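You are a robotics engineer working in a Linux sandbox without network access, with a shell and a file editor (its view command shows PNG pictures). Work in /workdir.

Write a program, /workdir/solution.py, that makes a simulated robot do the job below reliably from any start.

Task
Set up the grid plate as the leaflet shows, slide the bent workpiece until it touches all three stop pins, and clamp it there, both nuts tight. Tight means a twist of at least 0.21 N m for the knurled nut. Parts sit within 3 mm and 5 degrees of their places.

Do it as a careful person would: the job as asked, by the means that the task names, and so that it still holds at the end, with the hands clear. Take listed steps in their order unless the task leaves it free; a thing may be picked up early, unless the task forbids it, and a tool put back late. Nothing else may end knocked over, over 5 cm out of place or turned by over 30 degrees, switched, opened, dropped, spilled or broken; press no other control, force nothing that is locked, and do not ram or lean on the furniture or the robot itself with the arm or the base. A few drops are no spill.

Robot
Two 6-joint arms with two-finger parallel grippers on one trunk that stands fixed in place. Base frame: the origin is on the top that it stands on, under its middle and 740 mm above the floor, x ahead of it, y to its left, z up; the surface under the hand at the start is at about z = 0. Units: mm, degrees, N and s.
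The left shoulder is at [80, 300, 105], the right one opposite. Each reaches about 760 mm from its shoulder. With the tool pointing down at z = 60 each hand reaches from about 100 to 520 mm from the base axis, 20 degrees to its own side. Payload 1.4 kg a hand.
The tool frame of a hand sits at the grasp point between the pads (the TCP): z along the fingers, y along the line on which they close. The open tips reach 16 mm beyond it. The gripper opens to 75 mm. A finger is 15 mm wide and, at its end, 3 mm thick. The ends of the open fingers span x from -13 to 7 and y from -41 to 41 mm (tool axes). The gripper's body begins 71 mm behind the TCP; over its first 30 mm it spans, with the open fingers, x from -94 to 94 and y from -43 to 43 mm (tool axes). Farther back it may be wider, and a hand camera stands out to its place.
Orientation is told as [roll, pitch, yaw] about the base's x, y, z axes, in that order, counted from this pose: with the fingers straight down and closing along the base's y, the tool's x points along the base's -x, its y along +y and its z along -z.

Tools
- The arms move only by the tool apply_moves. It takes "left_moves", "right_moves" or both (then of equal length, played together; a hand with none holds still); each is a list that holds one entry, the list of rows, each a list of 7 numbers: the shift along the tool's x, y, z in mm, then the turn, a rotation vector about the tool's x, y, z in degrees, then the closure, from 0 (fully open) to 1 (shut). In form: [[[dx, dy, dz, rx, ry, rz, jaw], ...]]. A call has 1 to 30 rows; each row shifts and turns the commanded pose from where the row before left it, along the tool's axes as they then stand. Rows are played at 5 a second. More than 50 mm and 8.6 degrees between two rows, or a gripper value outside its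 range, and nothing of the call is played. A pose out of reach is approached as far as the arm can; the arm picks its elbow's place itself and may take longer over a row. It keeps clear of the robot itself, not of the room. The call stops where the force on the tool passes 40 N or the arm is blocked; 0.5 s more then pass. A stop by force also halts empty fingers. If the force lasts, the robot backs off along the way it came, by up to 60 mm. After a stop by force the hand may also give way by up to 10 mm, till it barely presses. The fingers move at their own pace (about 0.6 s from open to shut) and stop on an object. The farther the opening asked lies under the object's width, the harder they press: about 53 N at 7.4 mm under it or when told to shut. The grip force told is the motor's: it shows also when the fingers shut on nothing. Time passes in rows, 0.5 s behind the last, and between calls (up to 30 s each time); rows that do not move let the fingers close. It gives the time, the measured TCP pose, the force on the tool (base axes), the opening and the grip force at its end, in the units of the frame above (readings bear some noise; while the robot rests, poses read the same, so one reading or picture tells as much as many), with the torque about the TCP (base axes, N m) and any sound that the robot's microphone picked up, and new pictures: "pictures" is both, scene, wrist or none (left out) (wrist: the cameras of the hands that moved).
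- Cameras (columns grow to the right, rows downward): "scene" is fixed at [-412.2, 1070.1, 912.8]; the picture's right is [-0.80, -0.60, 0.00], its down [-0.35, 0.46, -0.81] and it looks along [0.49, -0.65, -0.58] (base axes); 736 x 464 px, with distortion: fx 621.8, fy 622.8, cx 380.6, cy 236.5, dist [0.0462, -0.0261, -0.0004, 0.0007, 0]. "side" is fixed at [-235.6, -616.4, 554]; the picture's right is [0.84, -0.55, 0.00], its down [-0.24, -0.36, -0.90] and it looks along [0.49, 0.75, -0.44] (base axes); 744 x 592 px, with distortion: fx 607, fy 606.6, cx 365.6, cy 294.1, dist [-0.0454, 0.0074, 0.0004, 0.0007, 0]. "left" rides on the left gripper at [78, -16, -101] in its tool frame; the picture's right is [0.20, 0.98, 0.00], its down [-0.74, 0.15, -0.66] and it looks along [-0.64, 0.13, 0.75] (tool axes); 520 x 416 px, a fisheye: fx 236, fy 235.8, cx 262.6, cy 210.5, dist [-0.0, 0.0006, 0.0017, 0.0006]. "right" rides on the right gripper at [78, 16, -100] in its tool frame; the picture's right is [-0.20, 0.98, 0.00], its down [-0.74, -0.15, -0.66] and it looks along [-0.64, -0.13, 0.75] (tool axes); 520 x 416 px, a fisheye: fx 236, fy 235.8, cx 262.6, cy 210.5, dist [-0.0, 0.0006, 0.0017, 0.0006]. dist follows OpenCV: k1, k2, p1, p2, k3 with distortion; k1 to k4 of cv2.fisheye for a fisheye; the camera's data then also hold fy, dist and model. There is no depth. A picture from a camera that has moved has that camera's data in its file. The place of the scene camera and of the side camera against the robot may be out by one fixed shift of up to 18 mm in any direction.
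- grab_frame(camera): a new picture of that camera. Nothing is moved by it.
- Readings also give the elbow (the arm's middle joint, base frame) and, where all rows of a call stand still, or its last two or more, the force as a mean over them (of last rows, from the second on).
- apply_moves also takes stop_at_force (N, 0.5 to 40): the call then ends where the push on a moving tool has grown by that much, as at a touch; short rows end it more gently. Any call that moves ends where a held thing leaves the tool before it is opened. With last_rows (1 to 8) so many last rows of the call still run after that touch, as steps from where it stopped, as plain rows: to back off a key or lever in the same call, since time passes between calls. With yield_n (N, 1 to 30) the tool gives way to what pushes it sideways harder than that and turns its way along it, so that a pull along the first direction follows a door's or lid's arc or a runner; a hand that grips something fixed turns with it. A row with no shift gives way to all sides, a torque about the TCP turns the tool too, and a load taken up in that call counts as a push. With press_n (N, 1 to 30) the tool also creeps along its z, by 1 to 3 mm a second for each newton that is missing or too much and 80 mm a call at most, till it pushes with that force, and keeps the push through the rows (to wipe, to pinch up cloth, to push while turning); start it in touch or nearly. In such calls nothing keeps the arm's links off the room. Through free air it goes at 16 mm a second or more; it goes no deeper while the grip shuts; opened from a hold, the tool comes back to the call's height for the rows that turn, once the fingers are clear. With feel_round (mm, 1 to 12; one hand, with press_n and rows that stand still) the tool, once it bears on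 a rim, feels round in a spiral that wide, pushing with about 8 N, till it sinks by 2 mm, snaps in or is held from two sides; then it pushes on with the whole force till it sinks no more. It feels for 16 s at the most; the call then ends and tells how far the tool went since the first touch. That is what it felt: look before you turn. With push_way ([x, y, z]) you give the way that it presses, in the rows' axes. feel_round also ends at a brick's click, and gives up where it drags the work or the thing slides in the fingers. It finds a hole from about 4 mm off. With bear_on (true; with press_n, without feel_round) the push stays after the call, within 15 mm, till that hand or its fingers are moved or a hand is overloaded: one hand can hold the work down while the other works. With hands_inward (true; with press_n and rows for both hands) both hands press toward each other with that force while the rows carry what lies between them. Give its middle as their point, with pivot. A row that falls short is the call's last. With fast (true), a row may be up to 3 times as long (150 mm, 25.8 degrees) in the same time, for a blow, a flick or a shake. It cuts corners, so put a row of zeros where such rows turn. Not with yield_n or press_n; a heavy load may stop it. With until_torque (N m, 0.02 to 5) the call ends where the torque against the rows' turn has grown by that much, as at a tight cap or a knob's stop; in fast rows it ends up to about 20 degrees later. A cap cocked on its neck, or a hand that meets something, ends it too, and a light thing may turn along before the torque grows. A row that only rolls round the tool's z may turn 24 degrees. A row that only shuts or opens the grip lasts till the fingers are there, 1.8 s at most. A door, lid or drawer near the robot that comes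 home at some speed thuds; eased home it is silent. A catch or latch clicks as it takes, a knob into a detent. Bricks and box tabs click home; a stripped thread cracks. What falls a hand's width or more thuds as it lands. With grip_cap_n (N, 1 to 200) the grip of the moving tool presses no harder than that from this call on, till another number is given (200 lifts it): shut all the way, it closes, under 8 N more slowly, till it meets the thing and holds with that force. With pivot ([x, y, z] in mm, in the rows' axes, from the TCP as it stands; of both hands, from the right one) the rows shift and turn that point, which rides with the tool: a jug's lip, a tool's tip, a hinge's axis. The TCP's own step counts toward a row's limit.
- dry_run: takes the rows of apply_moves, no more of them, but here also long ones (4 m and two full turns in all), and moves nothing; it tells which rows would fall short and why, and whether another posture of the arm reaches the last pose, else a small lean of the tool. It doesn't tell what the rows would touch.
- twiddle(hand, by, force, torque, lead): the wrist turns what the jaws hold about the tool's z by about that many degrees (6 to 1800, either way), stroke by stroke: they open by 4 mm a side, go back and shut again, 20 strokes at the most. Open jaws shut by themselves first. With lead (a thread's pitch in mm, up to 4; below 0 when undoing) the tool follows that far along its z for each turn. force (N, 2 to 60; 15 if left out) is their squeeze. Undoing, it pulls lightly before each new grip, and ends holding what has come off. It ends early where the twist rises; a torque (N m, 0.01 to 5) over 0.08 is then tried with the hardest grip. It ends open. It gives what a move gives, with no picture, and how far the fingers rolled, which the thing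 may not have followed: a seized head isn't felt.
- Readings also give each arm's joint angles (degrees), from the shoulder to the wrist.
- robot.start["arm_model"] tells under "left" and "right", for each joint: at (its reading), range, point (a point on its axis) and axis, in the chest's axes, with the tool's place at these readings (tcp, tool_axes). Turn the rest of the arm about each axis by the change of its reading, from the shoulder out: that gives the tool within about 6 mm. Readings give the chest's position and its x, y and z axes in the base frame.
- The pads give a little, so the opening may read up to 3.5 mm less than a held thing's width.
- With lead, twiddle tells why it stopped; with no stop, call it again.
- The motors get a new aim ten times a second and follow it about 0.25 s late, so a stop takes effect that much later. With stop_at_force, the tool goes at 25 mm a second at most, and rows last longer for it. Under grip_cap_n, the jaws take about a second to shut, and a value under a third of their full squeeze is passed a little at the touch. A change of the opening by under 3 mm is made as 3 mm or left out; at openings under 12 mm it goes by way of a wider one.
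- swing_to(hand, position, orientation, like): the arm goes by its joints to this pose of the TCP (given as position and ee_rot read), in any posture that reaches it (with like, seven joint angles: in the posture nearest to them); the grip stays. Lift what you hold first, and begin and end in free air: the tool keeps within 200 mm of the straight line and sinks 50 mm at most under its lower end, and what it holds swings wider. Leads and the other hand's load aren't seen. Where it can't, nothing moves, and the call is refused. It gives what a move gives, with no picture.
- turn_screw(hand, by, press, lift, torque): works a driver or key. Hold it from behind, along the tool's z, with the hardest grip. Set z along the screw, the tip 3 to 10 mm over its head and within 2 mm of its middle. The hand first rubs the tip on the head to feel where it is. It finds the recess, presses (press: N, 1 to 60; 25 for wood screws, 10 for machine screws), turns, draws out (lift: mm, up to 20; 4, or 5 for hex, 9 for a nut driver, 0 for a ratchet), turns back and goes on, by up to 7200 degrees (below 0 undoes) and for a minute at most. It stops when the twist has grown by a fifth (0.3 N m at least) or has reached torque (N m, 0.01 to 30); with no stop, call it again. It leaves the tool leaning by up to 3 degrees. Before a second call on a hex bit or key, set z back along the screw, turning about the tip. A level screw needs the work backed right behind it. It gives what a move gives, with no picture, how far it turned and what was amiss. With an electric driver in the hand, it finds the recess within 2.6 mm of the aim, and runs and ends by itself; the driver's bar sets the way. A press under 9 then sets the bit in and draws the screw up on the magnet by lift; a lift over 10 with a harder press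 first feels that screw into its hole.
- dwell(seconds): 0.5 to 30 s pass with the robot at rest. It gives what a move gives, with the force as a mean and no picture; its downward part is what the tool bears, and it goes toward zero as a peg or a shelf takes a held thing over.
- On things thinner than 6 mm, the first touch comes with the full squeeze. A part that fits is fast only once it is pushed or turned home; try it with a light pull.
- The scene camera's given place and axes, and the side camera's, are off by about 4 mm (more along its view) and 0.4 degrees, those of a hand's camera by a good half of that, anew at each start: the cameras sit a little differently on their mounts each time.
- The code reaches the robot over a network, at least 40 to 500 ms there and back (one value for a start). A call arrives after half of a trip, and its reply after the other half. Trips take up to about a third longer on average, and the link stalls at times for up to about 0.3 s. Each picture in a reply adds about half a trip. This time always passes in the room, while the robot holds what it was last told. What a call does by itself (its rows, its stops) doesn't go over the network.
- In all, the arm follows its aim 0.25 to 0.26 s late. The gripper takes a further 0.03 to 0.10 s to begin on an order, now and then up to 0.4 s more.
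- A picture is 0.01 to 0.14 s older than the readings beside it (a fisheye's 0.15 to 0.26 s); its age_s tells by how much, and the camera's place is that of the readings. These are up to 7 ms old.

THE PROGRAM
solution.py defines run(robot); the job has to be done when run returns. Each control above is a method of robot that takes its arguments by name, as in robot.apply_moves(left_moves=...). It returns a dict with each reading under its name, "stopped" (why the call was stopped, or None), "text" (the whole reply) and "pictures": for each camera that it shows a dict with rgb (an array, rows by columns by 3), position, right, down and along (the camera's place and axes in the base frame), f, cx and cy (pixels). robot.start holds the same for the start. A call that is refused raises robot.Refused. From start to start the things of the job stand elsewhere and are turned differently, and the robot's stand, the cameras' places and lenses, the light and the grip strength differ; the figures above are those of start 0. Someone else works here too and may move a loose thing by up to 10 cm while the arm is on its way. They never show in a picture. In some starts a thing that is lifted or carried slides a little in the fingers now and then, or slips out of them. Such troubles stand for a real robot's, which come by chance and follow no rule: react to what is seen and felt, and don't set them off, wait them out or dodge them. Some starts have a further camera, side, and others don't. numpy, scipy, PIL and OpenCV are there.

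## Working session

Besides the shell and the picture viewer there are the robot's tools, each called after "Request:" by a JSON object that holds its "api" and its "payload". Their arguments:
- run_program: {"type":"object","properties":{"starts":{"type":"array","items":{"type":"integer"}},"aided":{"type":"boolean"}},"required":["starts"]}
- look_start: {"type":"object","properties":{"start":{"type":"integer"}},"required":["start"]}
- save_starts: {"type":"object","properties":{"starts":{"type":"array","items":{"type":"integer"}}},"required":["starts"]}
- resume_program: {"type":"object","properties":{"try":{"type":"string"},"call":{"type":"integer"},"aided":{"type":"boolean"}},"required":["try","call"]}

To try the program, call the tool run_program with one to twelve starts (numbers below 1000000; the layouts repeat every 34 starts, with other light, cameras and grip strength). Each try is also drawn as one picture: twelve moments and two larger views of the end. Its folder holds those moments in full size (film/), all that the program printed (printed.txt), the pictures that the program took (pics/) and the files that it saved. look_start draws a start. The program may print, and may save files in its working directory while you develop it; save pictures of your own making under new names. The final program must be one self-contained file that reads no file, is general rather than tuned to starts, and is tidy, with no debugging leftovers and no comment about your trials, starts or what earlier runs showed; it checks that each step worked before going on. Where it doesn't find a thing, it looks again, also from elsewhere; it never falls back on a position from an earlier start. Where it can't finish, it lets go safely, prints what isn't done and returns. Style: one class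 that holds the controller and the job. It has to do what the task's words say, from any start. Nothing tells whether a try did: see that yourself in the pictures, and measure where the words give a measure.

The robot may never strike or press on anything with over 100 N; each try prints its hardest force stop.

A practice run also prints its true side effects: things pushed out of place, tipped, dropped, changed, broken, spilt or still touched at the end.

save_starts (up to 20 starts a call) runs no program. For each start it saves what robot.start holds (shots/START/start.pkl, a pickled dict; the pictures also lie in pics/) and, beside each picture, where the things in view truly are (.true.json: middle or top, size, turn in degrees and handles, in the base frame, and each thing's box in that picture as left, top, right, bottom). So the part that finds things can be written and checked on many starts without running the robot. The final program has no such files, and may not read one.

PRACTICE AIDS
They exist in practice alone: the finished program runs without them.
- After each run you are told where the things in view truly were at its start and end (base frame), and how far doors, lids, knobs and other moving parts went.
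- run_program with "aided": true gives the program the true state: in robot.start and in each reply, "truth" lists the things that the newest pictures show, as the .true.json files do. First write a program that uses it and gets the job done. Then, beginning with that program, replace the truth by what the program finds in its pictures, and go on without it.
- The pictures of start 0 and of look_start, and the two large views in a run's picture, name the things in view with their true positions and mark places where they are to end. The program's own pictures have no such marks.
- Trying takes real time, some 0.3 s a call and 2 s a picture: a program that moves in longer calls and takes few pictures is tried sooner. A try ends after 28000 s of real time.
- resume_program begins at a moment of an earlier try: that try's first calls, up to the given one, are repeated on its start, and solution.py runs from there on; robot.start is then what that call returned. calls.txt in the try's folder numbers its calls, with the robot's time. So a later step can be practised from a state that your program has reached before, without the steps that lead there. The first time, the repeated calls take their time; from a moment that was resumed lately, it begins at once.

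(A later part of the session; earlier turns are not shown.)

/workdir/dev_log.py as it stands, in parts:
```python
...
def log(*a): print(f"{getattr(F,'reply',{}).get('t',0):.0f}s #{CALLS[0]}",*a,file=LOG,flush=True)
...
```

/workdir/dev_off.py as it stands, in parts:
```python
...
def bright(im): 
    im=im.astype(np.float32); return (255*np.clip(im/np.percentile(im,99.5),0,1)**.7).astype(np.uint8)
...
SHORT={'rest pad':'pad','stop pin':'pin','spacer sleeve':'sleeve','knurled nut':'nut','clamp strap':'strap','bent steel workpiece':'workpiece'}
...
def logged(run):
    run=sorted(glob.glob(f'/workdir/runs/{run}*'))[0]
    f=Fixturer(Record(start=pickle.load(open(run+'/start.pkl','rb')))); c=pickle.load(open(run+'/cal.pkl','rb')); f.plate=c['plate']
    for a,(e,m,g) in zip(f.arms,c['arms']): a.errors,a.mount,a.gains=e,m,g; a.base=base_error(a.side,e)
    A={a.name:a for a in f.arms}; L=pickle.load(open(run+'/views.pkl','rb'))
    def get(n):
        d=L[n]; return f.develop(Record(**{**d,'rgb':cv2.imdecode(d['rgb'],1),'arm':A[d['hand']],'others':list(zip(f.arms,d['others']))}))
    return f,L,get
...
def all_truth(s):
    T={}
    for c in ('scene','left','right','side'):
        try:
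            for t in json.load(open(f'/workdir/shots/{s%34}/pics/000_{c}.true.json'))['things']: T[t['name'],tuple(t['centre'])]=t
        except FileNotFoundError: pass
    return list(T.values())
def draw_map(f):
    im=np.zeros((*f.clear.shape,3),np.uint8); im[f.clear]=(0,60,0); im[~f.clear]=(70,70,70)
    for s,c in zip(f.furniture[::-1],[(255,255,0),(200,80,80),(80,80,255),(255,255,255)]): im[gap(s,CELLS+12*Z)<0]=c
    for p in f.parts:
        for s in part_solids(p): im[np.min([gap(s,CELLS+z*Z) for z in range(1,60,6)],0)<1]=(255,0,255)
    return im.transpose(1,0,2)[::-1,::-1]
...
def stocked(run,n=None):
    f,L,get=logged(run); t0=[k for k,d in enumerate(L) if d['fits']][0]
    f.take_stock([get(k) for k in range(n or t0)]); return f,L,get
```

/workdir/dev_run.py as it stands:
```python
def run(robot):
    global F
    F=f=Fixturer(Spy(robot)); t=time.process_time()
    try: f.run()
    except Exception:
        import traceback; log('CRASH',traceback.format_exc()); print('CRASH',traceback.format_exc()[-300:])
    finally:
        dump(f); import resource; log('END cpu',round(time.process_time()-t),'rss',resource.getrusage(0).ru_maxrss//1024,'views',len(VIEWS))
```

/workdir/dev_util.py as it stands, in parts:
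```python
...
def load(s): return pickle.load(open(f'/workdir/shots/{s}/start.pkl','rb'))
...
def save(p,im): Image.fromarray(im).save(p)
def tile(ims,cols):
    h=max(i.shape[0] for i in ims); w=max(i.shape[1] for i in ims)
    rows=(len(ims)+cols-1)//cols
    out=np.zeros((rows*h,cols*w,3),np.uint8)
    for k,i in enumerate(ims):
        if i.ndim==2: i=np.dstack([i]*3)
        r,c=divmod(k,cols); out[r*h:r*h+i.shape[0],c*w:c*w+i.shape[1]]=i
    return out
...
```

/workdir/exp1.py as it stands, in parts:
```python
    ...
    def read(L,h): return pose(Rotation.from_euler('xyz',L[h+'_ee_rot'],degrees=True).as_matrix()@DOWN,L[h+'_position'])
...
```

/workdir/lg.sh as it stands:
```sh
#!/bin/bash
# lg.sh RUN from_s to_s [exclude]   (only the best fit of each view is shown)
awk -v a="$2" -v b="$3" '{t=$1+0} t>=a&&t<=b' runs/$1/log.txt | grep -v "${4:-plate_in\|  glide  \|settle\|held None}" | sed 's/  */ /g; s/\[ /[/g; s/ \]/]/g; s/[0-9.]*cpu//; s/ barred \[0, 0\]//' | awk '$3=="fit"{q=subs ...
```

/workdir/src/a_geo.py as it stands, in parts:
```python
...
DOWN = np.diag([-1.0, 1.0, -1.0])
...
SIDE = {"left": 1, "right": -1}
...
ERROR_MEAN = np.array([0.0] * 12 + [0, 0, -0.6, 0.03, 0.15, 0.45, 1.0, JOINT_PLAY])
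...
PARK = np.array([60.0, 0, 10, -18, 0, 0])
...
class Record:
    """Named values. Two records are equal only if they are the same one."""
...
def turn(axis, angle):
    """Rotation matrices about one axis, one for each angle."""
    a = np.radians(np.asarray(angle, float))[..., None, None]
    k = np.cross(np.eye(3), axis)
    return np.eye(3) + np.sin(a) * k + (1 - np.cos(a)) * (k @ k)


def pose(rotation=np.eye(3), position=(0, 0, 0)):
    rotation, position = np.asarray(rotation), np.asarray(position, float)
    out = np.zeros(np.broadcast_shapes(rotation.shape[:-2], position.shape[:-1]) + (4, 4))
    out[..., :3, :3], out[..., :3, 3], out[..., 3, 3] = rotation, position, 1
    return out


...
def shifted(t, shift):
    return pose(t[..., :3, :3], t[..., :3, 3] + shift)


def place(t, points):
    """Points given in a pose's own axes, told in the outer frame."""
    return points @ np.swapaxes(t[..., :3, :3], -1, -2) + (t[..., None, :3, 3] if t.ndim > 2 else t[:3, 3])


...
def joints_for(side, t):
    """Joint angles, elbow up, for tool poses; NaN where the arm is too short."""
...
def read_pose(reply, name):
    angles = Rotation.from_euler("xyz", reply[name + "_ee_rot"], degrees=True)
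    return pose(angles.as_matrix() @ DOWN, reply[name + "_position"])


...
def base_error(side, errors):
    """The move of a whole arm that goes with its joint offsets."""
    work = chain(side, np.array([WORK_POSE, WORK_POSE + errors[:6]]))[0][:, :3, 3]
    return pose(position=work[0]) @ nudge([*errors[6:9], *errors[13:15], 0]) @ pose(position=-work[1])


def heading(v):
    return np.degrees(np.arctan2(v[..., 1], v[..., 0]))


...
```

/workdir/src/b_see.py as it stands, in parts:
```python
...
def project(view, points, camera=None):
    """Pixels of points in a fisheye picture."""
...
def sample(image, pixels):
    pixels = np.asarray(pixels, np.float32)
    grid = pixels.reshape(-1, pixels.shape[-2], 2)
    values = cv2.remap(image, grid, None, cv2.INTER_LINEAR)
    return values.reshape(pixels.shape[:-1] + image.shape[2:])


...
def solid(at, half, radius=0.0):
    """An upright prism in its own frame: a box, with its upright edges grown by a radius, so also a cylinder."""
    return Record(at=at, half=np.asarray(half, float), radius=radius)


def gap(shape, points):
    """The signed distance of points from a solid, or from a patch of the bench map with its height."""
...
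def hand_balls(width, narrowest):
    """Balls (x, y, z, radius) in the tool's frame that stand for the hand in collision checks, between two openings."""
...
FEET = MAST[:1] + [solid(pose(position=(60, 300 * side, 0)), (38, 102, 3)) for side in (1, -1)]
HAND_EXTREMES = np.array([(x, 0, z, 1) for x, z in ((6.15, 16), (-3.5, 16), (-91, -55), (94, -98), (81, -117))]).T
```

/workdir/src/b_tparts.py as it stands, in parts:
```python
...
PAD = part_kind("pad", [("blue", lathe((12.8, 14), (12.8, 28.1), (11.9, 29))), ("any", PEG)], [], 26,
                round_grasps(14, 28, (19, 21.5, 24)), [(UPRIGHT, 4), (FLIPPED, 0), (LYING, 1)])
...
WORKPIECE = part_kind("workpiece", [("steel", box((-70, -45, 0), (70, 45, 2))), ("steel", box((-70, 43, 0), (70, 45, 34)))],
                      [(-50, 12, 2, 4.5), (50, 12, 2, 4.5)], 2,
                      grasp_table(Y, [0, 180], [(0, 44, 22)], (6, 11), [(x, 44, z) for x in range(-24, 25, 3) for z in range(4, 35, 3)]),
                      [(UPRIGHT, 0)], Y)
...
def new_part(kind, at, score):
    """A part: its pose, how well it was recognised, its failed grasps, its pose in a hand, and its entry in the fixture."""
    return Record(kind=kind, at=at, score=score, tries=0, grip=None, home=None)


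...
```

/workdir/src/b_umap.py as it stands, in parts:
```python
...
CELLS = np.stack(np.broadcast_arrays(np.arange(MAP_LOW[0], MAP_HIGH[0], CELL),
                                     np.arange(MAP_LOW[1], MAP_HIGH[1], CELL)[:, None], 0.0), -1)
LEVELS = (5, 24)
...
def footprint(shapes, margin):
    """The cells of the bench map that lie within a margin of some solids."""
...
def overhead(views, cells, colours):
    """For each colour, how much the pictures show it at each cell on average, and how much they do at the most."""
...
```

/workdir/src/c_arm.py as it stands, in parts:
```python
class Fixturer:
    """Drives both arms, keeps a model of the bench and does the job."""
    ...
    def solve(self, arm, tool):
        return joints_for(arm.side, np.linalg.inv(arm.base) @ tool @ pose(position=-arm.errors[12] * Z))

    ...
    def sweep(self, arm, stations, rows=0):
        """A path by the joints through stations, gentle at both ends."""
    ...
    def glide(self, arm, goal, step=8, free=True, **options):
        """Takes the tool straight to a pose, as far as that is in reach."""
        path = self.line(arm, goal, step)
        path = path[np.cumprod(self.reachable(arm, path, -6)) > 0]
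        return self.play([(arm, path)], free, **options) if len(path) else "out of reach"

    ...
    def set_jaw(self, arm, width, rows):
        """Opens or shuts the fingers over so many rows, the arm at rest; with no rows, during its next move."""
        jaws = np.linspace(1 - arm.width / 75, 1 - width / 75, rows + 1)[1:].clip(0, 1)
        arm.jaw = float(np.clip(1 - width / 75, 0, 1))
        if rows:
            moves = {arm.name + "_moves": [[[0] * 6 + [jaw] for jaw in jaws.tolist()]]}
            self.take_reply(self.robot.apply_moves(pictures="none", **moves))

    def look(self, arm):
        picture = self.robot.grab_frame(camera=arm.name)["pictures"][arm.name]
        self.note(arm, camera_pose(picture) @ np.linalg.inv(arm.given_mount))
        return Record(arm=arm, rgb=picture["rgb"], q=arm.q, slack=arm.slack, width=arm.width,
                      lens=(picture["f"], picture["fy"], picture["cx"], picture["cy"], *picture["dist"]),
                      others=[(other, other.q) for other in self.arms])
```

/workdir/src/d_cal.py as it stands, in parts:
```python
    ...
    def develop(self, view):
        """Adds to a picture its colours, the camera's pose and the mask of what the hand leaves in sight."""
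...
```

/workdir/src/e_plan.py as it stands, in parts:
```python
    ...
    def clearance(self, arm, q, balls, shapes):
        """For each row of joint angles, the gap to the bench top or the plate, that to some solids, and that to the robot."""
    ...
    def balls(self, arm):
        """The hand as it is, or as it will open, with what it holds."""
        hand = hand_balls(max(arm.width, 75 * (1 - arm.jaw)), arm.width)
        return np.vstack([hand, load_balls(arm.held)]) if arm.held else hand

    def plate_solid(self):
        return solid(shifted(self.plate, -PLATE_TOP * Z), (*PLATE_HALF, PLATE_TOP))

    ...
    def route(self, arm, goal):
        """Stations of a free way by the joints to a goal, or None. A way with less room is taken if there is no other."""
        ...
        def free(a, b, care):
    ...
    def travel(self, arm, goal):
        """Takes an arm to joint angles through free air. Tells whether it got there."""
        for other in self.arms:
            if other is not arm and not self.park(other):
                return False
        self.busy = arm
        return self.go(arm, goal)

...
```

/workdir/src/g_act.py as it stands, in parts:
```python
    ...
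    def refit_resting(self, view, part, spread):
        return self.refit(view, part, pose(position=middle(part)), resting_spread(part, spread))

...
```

```bash
cd /workdir && cat exp_base.py | head -30; cat build.py; cat exp8.py | head -40; sed -n 70,120p dev_off.py; grep -A1 DRAG runs/022_start2/log.txt | head -3; sed -n '186,196p' runs/022_start2/calls.txt | cut -c1-200
```

```text
import numpy as np, pickle
from scipy.spatial.transform import Rotation as Rot
R0=np.diag([-1.,1,-1])
def rpy(r,p,y): return Rot.from_euler('xyz',[r,p,y],degrees=True).as_matrix()@R0
def torpy(R): return Rot.from_matrix(R@R0).as_euler('xyz',degrees=True)
def rodr(ax,a):
    K=np.array([[0,-ax[2],ax[1]],[ax[2],0,-ax[0]],[-ax[1],ax[0],0]])
    return np.eye(3)+np.sin(a)*K+(1-np.cos(a))*K@K
class Kin:
    def __init__(s,m,chest):
        s.at=np.array(m['at']); s.rng=np.array(m['range']); s.pt=np.array(m['point'])+chest
        s.ax=np.array(m['axis']); n=np.linalg.norm(s.ax,axis=1); s.ax[n>0]/=n[n>0,None]
        s.tcp=np.array(m['tcp'])+chest; U,_,V=np.linalg.svd(np.array(m['tool_axes']).T); s.R=U@V
        s.idx=[i for i in range(7) if n[i]>0]
    def fk(s,q,full=False):
        R=np.eye(3); t=np.zeros(3); P=[];A=[]
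        for i in s.idx:
            P.append(R@s.pt[i]+t); A.append(R@s.ax[i])
            Ri=rodr(s.ax[i],np.radians(q[i]-s.at[i]))
            t=t+R@(s.pt[i]-Ri@s.pt[i]); R=R@Ri
        if full: return R@s.tcp+t,R@s.R,np.array(P),np.array(A)
        return R@s.tcp+t,R@s.R
    def ik(s,p,R,q0=None):
        q=np.array(s.at if q0 is None else q0,float)
        for it in range(60):
            pp,RR,P,A=s.fk(q,True)
            e=np.r_[p-pp,200*Rot.from_matrix(R@RR.T).as_rotvec()]
            if np.linalg.norm(e)<0.05: break
            J=np.vstack([np.cross(A,pp-P).T,200*A.T])
            d=np.degrees(np.linalg.solve(J.T@J+25*np.eye(6),J.T@e))
import glob,sys
src=''.join(open(f).read() for f in sorted(glob.glob('/workdir/src/[a-y]_*.py')))
tail=''.join(open(f).read() for f in sys.argv[1:]) if sys.argv[1:] else open('/workdir/src/z_run.py').read()
open('/workdir/solution.py','w').write(src+tail)
compile(src+tail,'solution.py','exec'); print(len((src+tail).splitlines()),'lines')
DONE=set(); CAP[0]=1900
def _seat(self,arm,part,tool,depth):
    kind=part.kind; key=(kind.name,tool[2,2]>-.8); at=tool@part.grip
    floor=lambda: tool[2,3]+(THREAD_LENGTH if kind is NUT else 0)
    offs=[(0,0),(1.5,0),(0,-1.5),(-2.5,0),(0,2.5),(3.5,0),(0,0)] if key not in DONE else [(0,0)]
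    DONE.add(key); offs=offs+[(0,0)]*2
    for k,(a,b) in enumerate(offs):
        sight=unit((tool[:3,3]-(tool@arm.mount)[:3,3])*(X+Y)); aim=shifted(tool,a*sight+b*np.cross(Z,sight))
        t0=self.reply['t']
        self.glide(arm,shifted(aim,(depth+5)*Z),5)
        self.settle(arm,shifted(aim,(depth+3)*Z),part.grip[:3,3],0.5,4)
        self.glide(arm,shifted(aim,(depth-15)*Z),3,False)
        now=self.tool(arm)@part.grip; sunk=depth-(now[2,3]-at[2,3])
        msg=f'SEAT {kind.name} tilt {np.degrees(np.arccos(-tool[2,2])):.0f} off {a},{b} A: sunk {sunk:.1f} lat {(now-at)[:2,3]} F {arm.force} t {self.reply["t"]-t0:.0f}'
        if sunk<3.5:
            t0=self.reply['t']; way=(-self.tool(arm)[2,:3]).tolist()
            self.take_reply(self.robot.apply_moves(pictures='none',press_n=9,feel_round=5,push_way=way,**{arm.name+'_moves':[[[0]*6+[1]]*2]}))
            arm.aim=arm.q.copy(); now=self.tool(arm)@part.grip; sunk=depth-(now[2,3]-at[2,3])
            msg+=f' | B: sunk {sunk:.1f} lat {(now-at)[:2,3]} F {arm.force} t {self.reply["t"]-t0:.0f} w {arm.width}'
        log(msg)
        if sunk>3.5 and k>=len(offs)-3:
            self.glide(arm,shifted(self.tool(arm),(floor()-self.tool(arm)[2,3]-3)*Z),3,False)
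            if self.tool(arm)[2,3]<floor()+3.5: return True
        self.glide(arm,shifted(self.tool(arm),(tool[2,3]+depth+LIFT+4-self.tool(arm)[2,3])*Z),4)
        self.glide(arm,shifted(tool,(depth+LIFT)*Z),5)
        if not self.holds(arm,kind): return False
        view=self.develop(self.look(arm)); g=part.grip; self.refit_held(view,part); log('  SEAT grip change',as_change(part.grip@np.linalg.inv(g))[3:],(part.grip-g)[:3,3])
        tool=self.tool_for(part,at,tool)
    return False
Fixturer.seat=_seat
Fixturer.clamp=lambda s,n: None
    out=[]; T=[t for t in all_truth(s) if t['name'] in SHORT]; used=set()
    for t in T:
        c=[(np.linalg.norm(place(g.at,(g.kind.corners.min(0)+g.kind.corners.max(0))/2)-t['centre']),k) for k,g in enumerate(found) if g.kind.name==SHORT[t['name']]]
        d,k=min(c,default=(999,0))
        if d>22: out.append(f"MISS:{SHORT[t['name']]}{t['centre']}"); continue
        g=found[k]; used.add(k); tilt=np.degrees(np.arccos(np.clip(g.at[2,2],-1,1))); dy=(heading(g.at[:3,0])-t['yaw']+180)%360-180
        out.append(f"{g.kind.name[:3]} {g.score:.2f}/{d:.0f}"+(f" TILT{tilt:.0f}vs{t['tilt']}" if abs(tilt-t['tilt'])>15 else '')+(f' YAW{dy:.0f}' if g.kind.closing is not None and abs(dy)>15 else ''))
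    return ' '.join(out)+' || '+' '.join(f"{g.kind.name[:3]} {g.score:.2f}@{middle(g)[0]:.0f},{middle(g)[1]:.0f}" for k,g in enumerate(found) if k not in used)
def stocked(run,n=None):
    f,L,get=logged(run); t0=[k for k,d in enumerate(L) if d['fits']][0]
    f.take_stock([get(k) for k in range(n or t0)]); return f,L,get
438s #193 DRAG [[   0.7    0.1   -0.7]
 [ 630.5 -273.4   66.3]] [ 644.3 -224.4    0.2]
--
186 410.9 s grab_frame
187 416.2 s apply_moves
188 416.4 s grab_frame
189 422.9 s apply_moves
190 425.9 s apply_moves
191 432.6 s apply_moves
192 434.9 s apply_moves
193 437.6 s apply_moves
194 455.3 s apply_moves
195 456.9 s apply_moves
196 457.1 s grab_frame
```

```bash
cd /workdir && python - <<'EOF'
exec(open('dev_off.py').read())
for s in range(34):
    T=[t for t in all_truth(s) if SHORT.get(t['name'])=='workpiece']
    print(s,[(np.round(t['centre'][:2]).astype(int).tolist(),t.get('turn')) for t in T], end=' | ')
EOF
```

```text
0 [([395, -64], None)] | 1 [([487, 9], None)] | 2 [([736, -181], None)] | 3 [([338, -193], None)] | 4 [([419, -359], None)] | 5 [([403, -67], None)] | 6 [([339, -48], None)] | 7 [([264, -356], None)] | 8 [([472, -234], None)] | 9 [([139, -86], None)] | 10 [([418, -220], None)] | 11 [([349, -401], None)] | 12 [([449, -74], None)] | 13 [([448, -72], None)] | 14 [([306, -329], None)] | 15 [([429, -405], None)] | 16 [([416, -237], None)] | 17 [([423, -427], None)] | 18 [([441, -477], None)] | 19 [([380, -177], None)] | 20 [([400, -125], None)] | 21 [([345, -322], None)] | 22 [([512, -350], None)] | 23 [([325, -39], None)] | 24 [([455, -468], None)] | 25 [([413, -487], None)] | 26 [([481, -268], None)] | 27 [([369, -405], None)] | 28 [([448, -121], None)] | 29 [([339, -268], None)] | 30 [([385, 29], None)] | 31 [([485, -134], None)] | 32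 [([404, -96], None)] | 33 [([411, -2], None)] | 
```

```bash
cd /workdir && cat > mk_resume.py <<'EOF'
"""mk_resume.py RUN -> exp_cal.py with that run's calibration (dev only)"""
import pickle,sys,glob
c=pickle.load(open(sorted(glob.glob(f'runs/{sys.argv[1]}*'))[0]+'/cal.pkl','rb'))
open('exp_cal.py','w').write(f"""
def restore(f):
    f.plate=np.array({c['plate'].tolist()})
    for a,(e,m,g) in zip(f.arms,{[[x.tolist() for x in a] for a in c['arms']]}):
        a.errors,a.mount,a.gains=np.array(e),np.array(m),np.array(g,np.float32); a.base=base_error(a.side,a.errors); a.sightings=[]
""")
EOF
python mk_resume.py 022_start2
cat > exp10.py <<'EOF'
_init=Fixturer.__init__
def work(f):
    pass
def new_arm(self,name):
    start=self.robot.start; q=joints_for(SIDE[name],read_pose(start,name)); mount=np.array(GIVEN[name])
    return Record(name=name, side=SIDE[name], q=q, aim=q.copy(), slack=0.0, jaw=0.0, force=np.zeros(3), width=start[name + "_width"], given_mount=mount, mount=mount, errors=ERROR_MEAN.copy(), base=np.eye(4), sightings=[], failures=[], barred=[], held=None)
Fixturer.new_arm=new_arm
def work(f):
    restore(f); arm=f.arms[1]; f.busy=arm
    at=pose(turn(Z,62),(735,-182.3,0.2)); piece=new_part(WORKPIECE,at,1); f.parts=[piece]
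    f.furniture=[solid(f.plate,(80,60,45))]
    toward=heading([60,-300,0]-at[:3,3]); way=turn(Z,toward)[:,0]
    def see():
        v=f.develop(f.look(arm)); ok=f.refit_resting(v,piece,6); log('PIECE',ok,piece.at[:3,3],heading(piece.at[:3,0]))
    see(); f.set_jaw(arm,0,3)
    for press in (16,40):
        tool=pose(turn(Z,toward+180)@turn(Y,-44)@DOWN,place(piece.at,np.array([-30,-10,2.])))@pose(position=(-6,0,-16))
        log('reach',f.solve(arm,tool))
        f.travel(arm,f.solve(arm,shifted(tool,40*Z))); see()
        for d in (10,0,-8,-press):
            f.glide(arm,shifted(tool,d*Z),4,False); log('  down',d,(f.tool(arm)-tool)[:3,3],arm.force)
        f.glide(arm,shifted(tool,12*way-press*Z),3,False); log('  pull',(f.tool(arm)-tool)[:3,3],arm.force)
        f.glide(arm,shifted(tool,24*way-press*Z),3,False); log('  pull',(f.tool(arm)-tool)[:3,3],arm.force)
        f.glide(arm,shifted(f.tool(arm),30*Z),6); see()
Fixturer.work=work
EOF
python - <<'EOF'
exec(open('/workdir/dev_off.py').read())
f,L,get=logged('022_start2')
open('exp_cal.py','a').write(f"GIVEN={ {a.name:a.given_mount.tolist() for a in f.arms} }\n")
EOF
python build.py dev_log.py exp_cal.py exp10.py dev_run.py
```

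```text
2149 lines
```

Request:
{"api": "resume_program", "payload": {"try": "022_start2", "call": 188}}

```text
start 2: the program ran to its end; ended at 418 s after 2 calls; force stops 1, the hardest at 40 N; side effects: none; picture: runs/023_start2/film.png
truly, at the start (base frame, mm): rest pad middle [91.0, 30.0, 15.0], turned 2.0 degrees; rest pad middle [279.0, 14.0, 15.0], turned -154.0 degrees; rest pad middle [267.0, 255.0, 15.0], turned -79.0 degrees; stop pin middle [205.0, -184.0, 28.0], turned -173.0 degrees; stop pin middle [474.0, -18.0, 28.0], turned 93.0 degrees; stop pin middle [157.0, -109.0, 28.0], turned 118.0 degrees; bent steel workpiece middle [736.0, -181.0, 17.0], turned 62.0 degrees; spacer sleeve middle [259.0, -308.0, 9.0], turned -112.0 degrees; clamp strap middle [670.0, -333.0, 5.0], turned -66.0 degrees; spacer sleeve middle [422.0, -559.0, 9.0], turned -65.0 degrees; clamp strap middle [553.0, -431.0, 5.0], turned -30.0 degrees; knurled nut middle [302.0, -343.0, 9.0], turned -72.0 degrees; knurled nut middle [672.0, -470.0, 9.0], turned 40.0 degrees; rubber mallet middle [325.0, 424.0, 29.0], turned -37.0 degrees; leaflet middle [597.0, 107.0, 133.0], turned -39.0 degrees
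truly, at the end (base frame, mm): rest pad middle [403.0, -177.0, 23.0], turned -42.0 degrees; rest pad middle [346.0, -177.0, 23.0], turned 89.0 degrees; rest pad middle [347.0, -120.0, 23.0], turned 131.0 degrees; stop pin middle [374.0, -92.0, 36.0], turned 174.0 degrees; stop pin middle [318.0, -92.0, 36.0], turned 167.0 degrees; stop pin middle [432.0, -148.0, 36.0], turned 72.0 degrees; bent steel workpiece middle [736.0, -181.0, 17.0], turned 62.0 degrees; spacer sleeve middle [259.0, -308.0, 9.0], turned -112.0 degrees; clamp strap middle [670.0, -333.0, 5.0], turned -66.0 degrees; spacer sleeve middle [422.0, -559.0, 9.0], turned -65.0 degrees; clamp strap middle [553.0, -431.0, 5.0], turned -30.0 degrees; knurled nut middle [302.0, -343.0, 9.0], turned -72.0 degrees; knurled nut middle [672.0, -470.0, 9.0], turned 40.0 degrees; rubber mallet middle [325.0, 424.0, 29.0], turned -37.0 degrees; parts bin middle [962.0, -269.0, 63.0], turned -42.0 degrees; leaflet middle [602.0, 114.0, 133.0], turned -41.0 degrees
CRASH ations[1:])):
           ~~~~^^^^^^^^^^^^
  File "solution.py", line 1186, in free
    q = np.linspace(a, b, int(np.abs((b - a) * [2, 2, 2, 1.4, 1, 0.6]).max() / 4) + 2)
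                          ~~~^^^^^^^^^^^^^^^^^^^^^^^^^^^^^^^^^^^^^^^^^^^^^^^^^^^^
ValueError: cannot convert float NaN to integer
```

```bash
cd /workdir && cat runs/023_start2/log.txt | head -4 | cut -c1-150; python - <<'EOF'
exec(open('/workdir/dev_off.py').read())
f,L,get=stocked('022_start2',24)
print(f.leaflet[0].at[:3,3],heading(f.leaflet[0].at[:3,0]))
T=[t for t in all_truth(2) if 'leaf' in t['name']]; print(T)
arm=f.arms[1]
at=pose(turn(Z,62),(735,-182.3,0.2)); toward=heading([60,-300,0]-at[:3,3])
for p in ((-30,-10),(-50,20),(-55,0),(0,10)):
  for lean in (40,44,48,52):
    tool=pose(turn(Z,toward+180)@turn(Y,-lean)@DOWN,place(at,np.array([*p,2.])))@pose(position=(-6,0,-16))
    print(p,lean,f.solve(arm,tool).round(),(tool[2]@HAND_EXTREMES).min().round())
im=draw_map(f); save('tmp/a.png',cv2.resize(im,None,fx=2.5,fy=2.5,interpolation=cv2.INTER_NEAREST))
EOF
```

```text
0s #1   fit v0 workpiece q=0.95 [ 1.1 -2.  -0.9 -0.1 -0.2 -0.5 -0.1] at [ 736.1 -184.3    0.3]
0s #1 PIECE True [ 736.1 -184.3   -0.7] 61.486793857384065
418s #2 reach [6.8 nan nan nan 2.2 2.2]
418s #2 CRASH Traceback (most recent call last):
[618.84 135.12 106.01] 51.22406005859374
[{'name': 'leaflet', 'centre': [597.0, 107.0, 133.0], 'size': [420.0, 193.0, 265.0], 'yaw': -39.0, 'tilt': 0, 'foot_top_z': [0.0, 265.0], 'box': [38, 80, 255, 339]}]
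(-30, -10) 40 [ 7. nan nan nan  2.  2.] 2.0
(-30, -10) 44 [ 7. nan nan nan  2.  2.] 2.0
(-30, -10) 48 [  7.  68. -53. -61.   2.   2.] 2.0
(-30, -10) 52 [  7.  62. -39. -73.   2.   2.] 2.0
(-50, 20) 40 [  7.  65. -52. -51.   2.   2.] 2.0
(-50, 20) 44 [  7.  59. -38. -63.   2.   2.] 2.0
(-50, 20) 48 [  7.  54. -28. -73.   2.   2.] 2.0
(-50, 20) 52 [  7.  51. -20. -83.   2.   2.] 2.0
(-55, 0) 40 [ 6. nan nan nan  3.  3.] 2.0
(-55, 0) 44 [  6.  64. -48. -58.   3.   3.] 2.0
(-55, 0) 48 [  5.  59. -36. -70.   3.   3.] 2.0
(-55, 0) 52 [  5.  55. -26. -79.   4.   3.] 2.0
(0, 10) 40 [11. nan nan nan -0. -1.] 2.0
(0, 10) 44 [11. nan nan nan -0. -1.] 2.0
(0, 10) 48 [ 11.  69. -56. -60.  -0.  -1.] 2.0
(0, 10) 52 [ 11.  63. -41. -73.  -0.  -1.] 2.0
```

View /workdir/tmp/a.png

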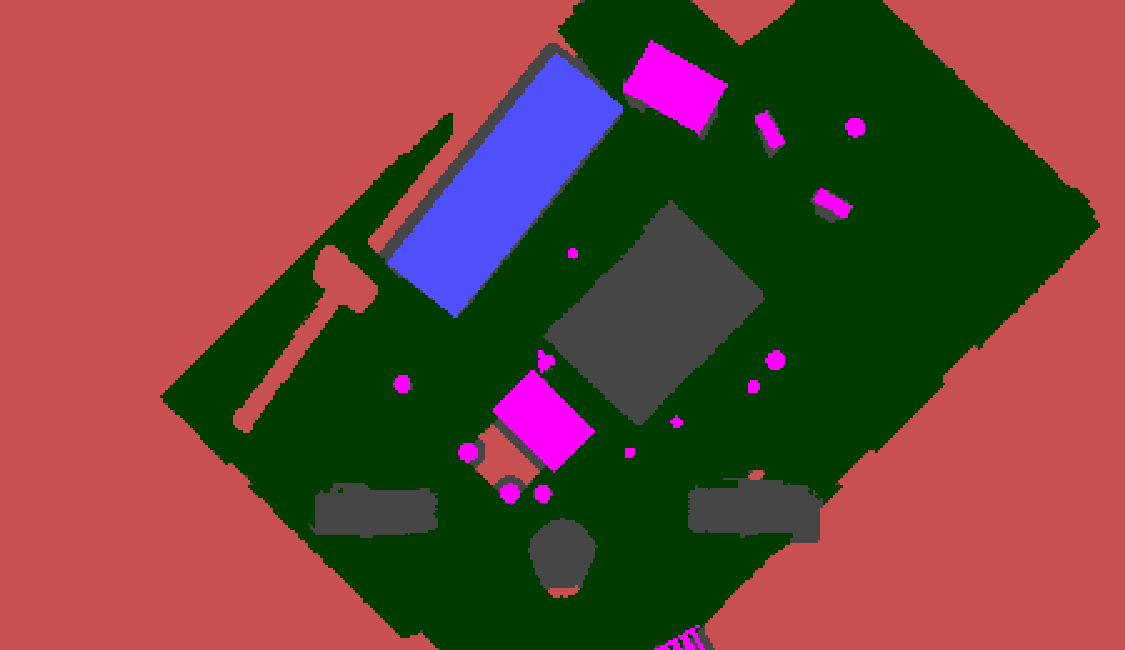

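```bash
cd /workdir && grep -m1 "s #[0-9]* plate " runs/022_start2/log.txt; python - <<'EOF'
exec(open('/workdir/dev_off.py').read())
f,L,get=stocked('022_start2',24)
A={a.name:a for a in f.arms}
for n,d in enumerate(L[:51]):
    a=A[d['hand']]; q=d['q']+a.errors[:6]
    c=f.clearance(a,q[None],hand_balls(d['width'],d['width']),f.leaflet)[1,0]
    if c<60: print(n,d['hand'],round(d['t']),round(c),q.round())
V=[get(k) for k in range(24)]
(mean, most), (_, higher) = (overhead(V, CELLS + level * Z, ("mat", "white", "black", "brass")) for level in LEVELS)
known = footprint(FEET + [f.plate_solid()], 8)
taken=(most["mat"] + higher["mat"] == 0) & ~known; black=mean['black']
im=np.dstack([taken*255,black*255,(cv2.blur(taken.astype(np.float32), (70, 70)))*255]).astype(np.uint8)[185:285,40:140].transpose(1,0,2)[::-1,::-1]
ims=[cv2.resize(im,(416,416),interpolation=cv2.INTER_NEAREST)]+[bright(get(k).rgb)[:,52:468] for k in (47,50)]
save('tmp/a.png',tile(ims,3))
EOF
```

```text
132s #48 plate [ 373.3 -148.6   22. ] -44.93956885075316 [6, 9] 1 0 37cpu
5 left 32 59 [ -23.   -8.   10.  -14.   33. -103.]
24 left 185 36 [-12.  14.  14. -13.   0.  -3.]
```

View /workdir/tmp/a.png

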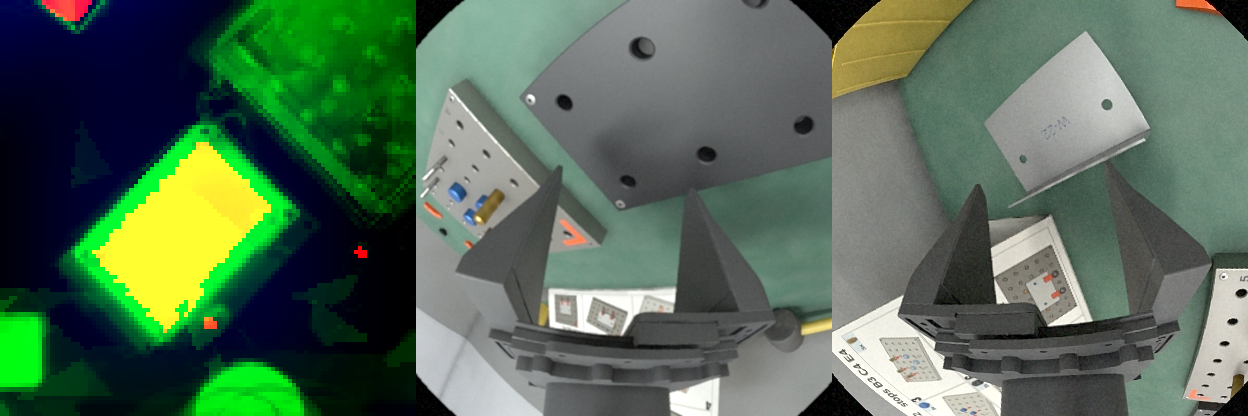

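```bash
cd /workdir && python - <<'EOF'
exec(open('/workdir/dev_off.py').read())
f,L,get=logged('022_start2')
foot=pose(turn(Z,51),(535.9,32,0))
G=place(foot,np.stack(np.broadcast_arrays(np.arange(40,-40,-1.)[:,None],np.arange(240,-240,-1.),0.),-1))
ims=[]
for n in range(14,52):
    v=get(n); px=project(v,G); seen=sample(v.free.astype(np.float32),px)
    if seen.mean()<.3: continue
    im=bright(sample(v.rgb,px)*seen[...,None]).copy(); im[40,::4]=(255,0,255); im[::4,30]=im[::4,450]=(255,0,255)
    cv2.putText(im,f"v{n} {L[n]['hand']} {L[n]['t']:.0f}s",(3,72),0,.45,(255,255,0)); ims.append(im)
save('tmp/a.png',tile(ims[:30],3))
EOF
```

```text
(no output)
```

View /workdir/tmp/a.png

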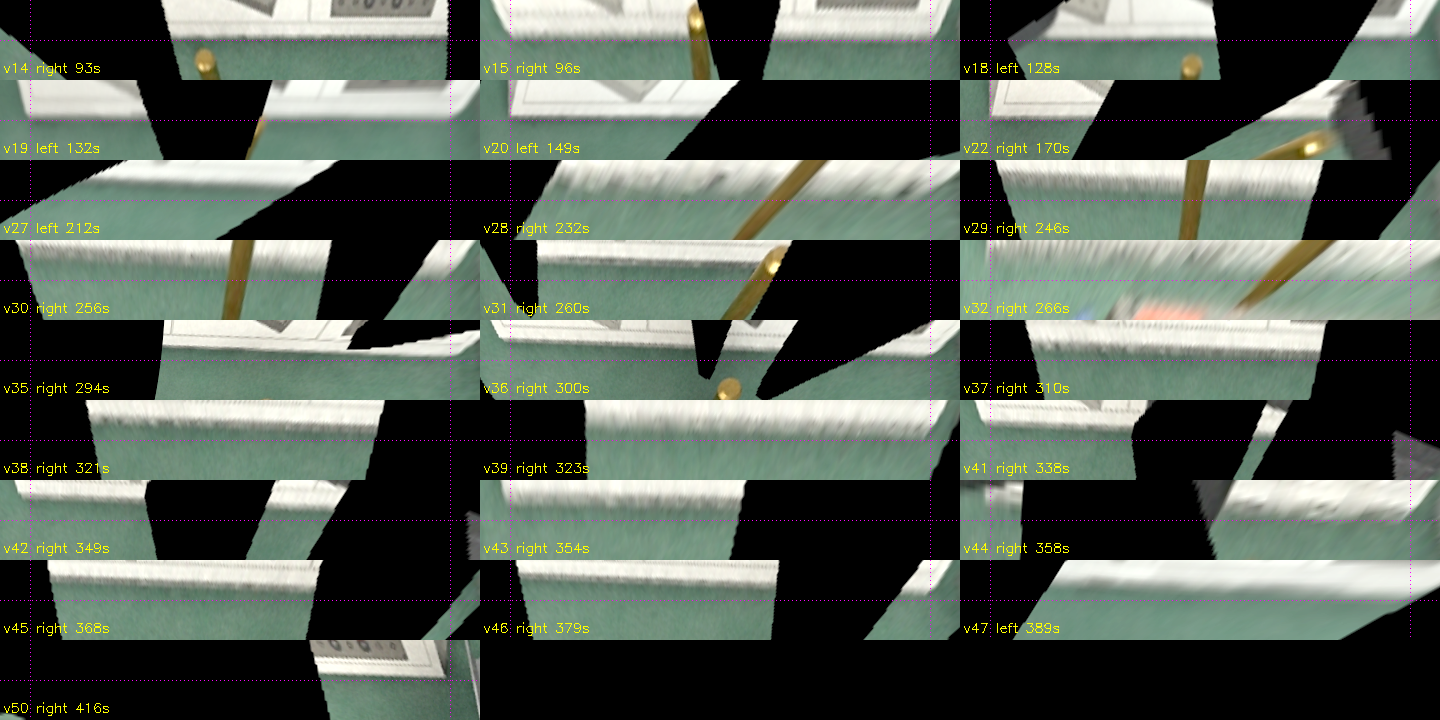

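```bash
cd /workdir && W=200 ./lg.sh 022_start2 170 213 'plate_in\|settle'; python - <<'EOF'
exec(open('/workdir/dev_off.py').read())
f,L,get=logged('022_start2')
for n in range(22,28): print(n,L[n]['hand'],round(L[n]['t']),L[n]['q'].round(),L[n]['width'])
EOF
awk '$2>168&&$2<214' runs/022_start2/calls.txt | tr '\n' ';'
```

```text
170s #55 fit v22 pad q=0.36 [0.6 -0.4 -0.1 0. 0.1 0.5 -0.2] at [295.2 24. 12.7]
170s #55 grasp False w 42.0 False
178s #58 identify [23] pad 0.79 [262. 253. 21.5] t0 y0 | pad 0.47 [265.2 254.8 12.8] t90 y-140 
178s #58 plan pad left cost 7.5 stop None [262.1 253. 0.] axis [-0. 0. 1.] toolz [-0.2 0.1 -1.] q [-12. 17. 23. -24. 0. -3.] skew 0 
185s #60 fit v24 pad q=0.61 [1.8 0.8 -0.8 -0.1 -0. 0. -0.5] at [263.9 253.8 20.7]
190s #63 grasp True w 24.5 [-7.8 -0. 34.4]
191s #64 glide [-1.4 0.2 -3.4] F [-1.5 0.8 -2.3] w 24.5
191s #64 plan pad held left cost 1.5 stop C3 [345. -120.4 8.] axis [0. 0. 1.] toolz [0.3 0.1 -1.] q [-64. 53. -38. -17. 14. -102.] skew 0 
198s #66 fit v25 pad q=0.87 [0.7 0.1 -0.2 -0.3 0.3 0.1 0.1] at [345.8 -119.2 61.]
199s #67 glide [-0. -0.2 0.6] F [-3.8 9.2 -1.5] w 24.5
202s #69 glide [-0.1 0.1 -1.1] F [4.3 -7.2 1.] w 24.5
203s #70 glide [0.5 0.5 1.1] F [3.7 -8.8 4.8] w 24.5
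203s #70 SEAT pad 1 lean 15 (-0.0,0.1>-13.1)
203s #70 put C3 grip [-6.9 0.3 34.2]
207s #73 fit v26 pad q=0.79 [0.5 0.1 -1.2 0. -0.3 0. -0.3] at [346.3 -121.5 28.9]
207s #73 offset 26 [0.4 0.5 -1.2 0.2 -0.2 0.]
207s #73 sits pad
207s #73 === installed pad C3
212s #75 identify [27] pad 0.76 [90. 28.9 21.5] t0 y-0 | pad 0.50 [90. 22.3 12.8] t90 y83 
22 right 170 [ 52.  29. -10. -25.  -7. -67.] 42.0
23 left 178 [  5. -27.  47. -38.  -1.  56.] 74.9
24 left 185 [-12.  14.  15. -12.  -2.  -1.] 42.0
25 left 198 [-64.  52. -46.  -8.  12. -99.] 24.5
26 left 207 [-64.  53. -51.  -5.  12. -99.] 37.4
27 left 212 [-66.  12.  15. -27. -18.   9.] 74.9
54 169.6 s apply_moves;55 169.7 s grab_frame;56 175.4 s apply_moves;57 178.3 s apply_moves;58 178.4 s grab_frame;59 184.9 s apply_moves;60 185.1 s grab_frame;61 186.9 s apply_moves;62 187.8 s apply_moves;63 189.6 s apply_moves;64 191.1 s apply_moves;65 197.8 s apply_moves;66 198.0 s grab_frame;67 199.3 s apply_moves;68 200.2 s apply_moves;69 202.0 s apply_moves;70 203.1 s apply_moves;71 204.7 s apply_moves;72 206.6 s apply_moves;73 206.9 s grab_frame;74 211.9 s apply_moves;75 212.1 s grab_frame;
```

```bash
cd /workdir && python - <<'EOF'
exec(open('/workdir/dev_off.py').read())
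f,L,get=stocked('022_start2',20)
print(len(f.leaflet),len(f.rack))
a=f.arms[0]
def test(q0,q1,w,held=None):
    a.q=np.array(q0,float)-a.errors[:6]; a.width=w; a.jaw=1-w/75; a.held=held
    st=f.route(a,np.array(q1,float)); print('stations',np.round(st).tolist())
    P=f.sweep(a,st); c=f.clearance(a,P,f.balls(a),f.leaflet)[1]; k=c.argmin(); print(len(P),'rows; min',c.min().round(),'at',k,P[k].round(),f.tool(a,P[k])[:3,3].round())
    pts=place(f.tool(a,P[k]),f.balls(a)[:,:3]); g=gap(f.leaflet[0],pts); print('  ball',f.balls(a)[g.argmin()],pts[g.argmin()].round())
p=[p for p in f.parts if p.kind is PAD and abs(p.at[1,3]-253)<10][0]
e=a.errors[:6]
test(PARK,L[23]['q']+e,75)
test(L[23]['q']+e,L[24]['q']+e,75)
a.q=np.array([-12,17,23,-24,0,-3.])-e; p.grip=np.linalg.inv(f.tool(a))@p.at
test([-12,15,19,-18,0,-3],L[25]['q']+e,24.5,p)
EOF
```

```text
1 0
stations [[4.0, -26.0, 46.0, -40.0, 1.0, 54.0]]
11 rows; min 169.0 at 9 [  7. -25.  45. -39.   1.  51.] [262. 288.  85.]
  ball [  6.15 -40.55  16.     0.  ] [297. 262.  79.]
stations [[-12.0, 14.0, 14.0, -13.0, 0.0, -3.0]]
15 rows; min 34.0 at 14 [-12.  14.  14. -13.   0.  -3.] [271. 251.  81.]
  ball [-85.    8.2 -62.    9. ] [367. 233. 120.]
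stations [[-12.0, -7.0, 19.0, -18.0, 0.0, -3.0], [-64.0, 53.0, -46.0, -10.0, 14.0, -102.0]]
29 rows; min 38.0 at 0 [-12.  13.  19. -18.   0.  -3.] [264. 252.  65.]
  ball [-85.   -8.2 -62.    9. ] [356. 219. 106.]
```

```bash
cd /workdir && printf 'def run(robot):\n    robot.grab_frame(camera="scene")\n' > solution.py; awk '$2>212&&$2<235' runs/022_start2/calls.txt | tr '\n' ';'; W=200 ./lg.sh 022_start2 212 233 'plate_in\|settle'
```

```text
75 212.1 s grab_frame;76 225.9 s apply_moves;77 226.0 s dry_run;78 232.5 s apply_moves;79 232.6 s grab_frame;80 234.5 s apply_moves;212s #75 identify [27] pad 0.76 [90. 28.9 21.5] t0 y-0 | pad 0.50 [90. 22.3 12.8] t90 y83 
226s #77 plan pad right cost 12.8 stop None [89.9 28.9 0.] axis [0. -0. 1.] toolz [0.2 0.4 -0.9] q [90. 0. 37. -64. -13. -27.] skew 0 
232s #79 fit v28 pad q=0.84 [-1. 0.3 -0.7 0. 0.2 0. -0.] at [89. 29.2 20.8]
```

Request:
{"api": "resume_program", "payload": {"try": "022_start2", "call": 64}}

```text
start 2: the program ran to its end; ended at 191 s after 1 calls; force stops 0; side effects: fx pad2 is still touched; picture: runs/024_start2/film.png
truly, at the start (base frame, mm): rest pad middle [91.0, 30.0, 15.0], turned 2.0 degrees; rest pad middle [279.0, 14.0, 15.0], turned -154.0 degrees; rest pad middle [267.0, 255.0, 15.0], turned -79.0 degrees; stop pin middle [205.0, -184.0, 28.0], turned -173.0 degrees; stop pin middle [474.0, -18.0, 28.0], turned 93.0 degrees; stop pin middle [157.0, -109.0, 28.0], turned 118.0 degrees; bent steel workpiece middle [736.0, -181.0, 17.0], turned 62.0 degrees; spacer sleeve middle [259.0, -308.0, 9.0], turned -112.0 degrees; clamp strap middle [670.0, -333.0, 5.0], turned -66.0 degrees; spacer sleeve middle [422.0, -559.0, 9.0], turned -65.0 degrees; clamp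 strap middle [553.0, -431.0, 5.0], turned -30.0 degrees; knurled nut middle [302.0, -343.0, 9.0], turned -72.0 degrees; knurled nut middle [672.0, -470.0, 9.0], turned 40.0 degrees; rubber mallet middle [325.0, 424.0, 29.0], turned -37.0 degrees; leaflet middle [597.0, 107.0, 133.0], turned -39.0 degrees
truly, at the end (base frame, mm): rest pad middle [91.0, 30.0, 15.0], turned 2.0 degrees; rest pad middle [305.0, 28.0, 13.0], turned 118.0 degrees; rest pad middle [265.0, 256.0, 30.0], turned -79.0 degrees; stop pin middle [205.0, -184.0, 28.0], turned -173.0 degrees; stop pin middle [474.0, -18.0, 28.0], turned 93.0 degrees; stop pin middle [157.0, -109.0, 28.0], turned 118.0 degrees; bent steel workpiece middle [736.0, -181.0, 17.0], turned 62.0 degrees; spacer sleeve middle [259.0, -308.0, 9.0], turned -112.0 degrees; clamp strap middle [670.0, -333.0, 5.0], turned -66.0 degrees; spacer sleeve middle [422.0, -559.0, 9.0], turned -65.0 degrees; clamp strap middle [553.0, -431.0, 5.0], turned -30.0 degrees; knurled nut middle [302.0, -343.0, 9.0], turned -72.0 degrees; knurled nut middle [672.0, -470.0, 9.0], turned 40.0 degrees; rubber mallet middle [325.0, 424.0, 29.0], turned -37.0 degrees; leaflet middle [602.0, 114.0, 133.0], turned -41.0 degrees
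```

```bash
cd /workdir && ls runs/024_start2 runs/024_start2/pics runs/024_start2/film | head -30; python - <<'EOF'
exec(open('/workdir/dev_off.py').read())
f,L,get=logged('022_start2')
foot=pose(turn(Z,51),(535.9,32,0)); face=foot@pose(turn(Y,32))
E=np.vstack([place(face,np.linspace(a,b,40)) for a,b in (([0,210,0],[0,-210,0]),([0,210,0],[0,210,312]),([0,-210,0],[0,-210,312]))])
ims=[]
for n in (22,23,24):
    v=get(n); im=bright(v.rgb).copy()
    for p in project(v,E): cv2.circle(im,(int(p[0]),int(p[1])),1,(255,0,255),-1)
    ims.append(im)
save('tmp/a.png',tile(ims,3))
EOF
```

```text
runs/024_start2:
calls.txt
film
film.png
pics
printed.txt
solution.py

runs/024_start2/film:
00_0s.png
01_16s.png
02_32s.png
03_45s.png
04_58s.png
05_83s.png
06_96s.png
07_110s.png
08_126s.png
09_164s.png
10_185s.png
11_191s.png

runs/024_start2/pics:
086_scene.json
086_scene.png
```

View /workdir/tmp/a.png

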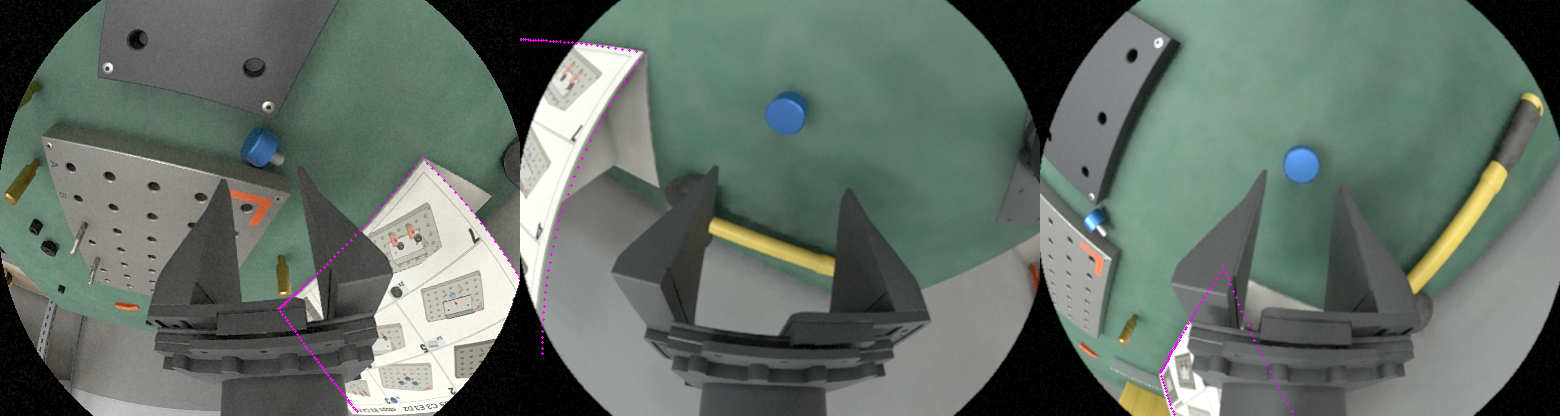

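```bash
cd /workdir && python - <<'EOF'
import cv2,numpy as np
from dev_util import tile
ims=[cv2.imread('runs/024_start2/film/'+n) for n in ('09_164s.png','10_185s.png','11_191s.png')]
print(ims[0].shape)
d=[cv2.absdiff(ims[0],ims[1]),cv2.absdiff(ims[1],ims[2])]
cv2.imwrite('tmp/a.png',tile([ims[1],ims[2],d[0]*2,d[1]*2],2))
EOF
```

```text
(400, 640, 3)
```

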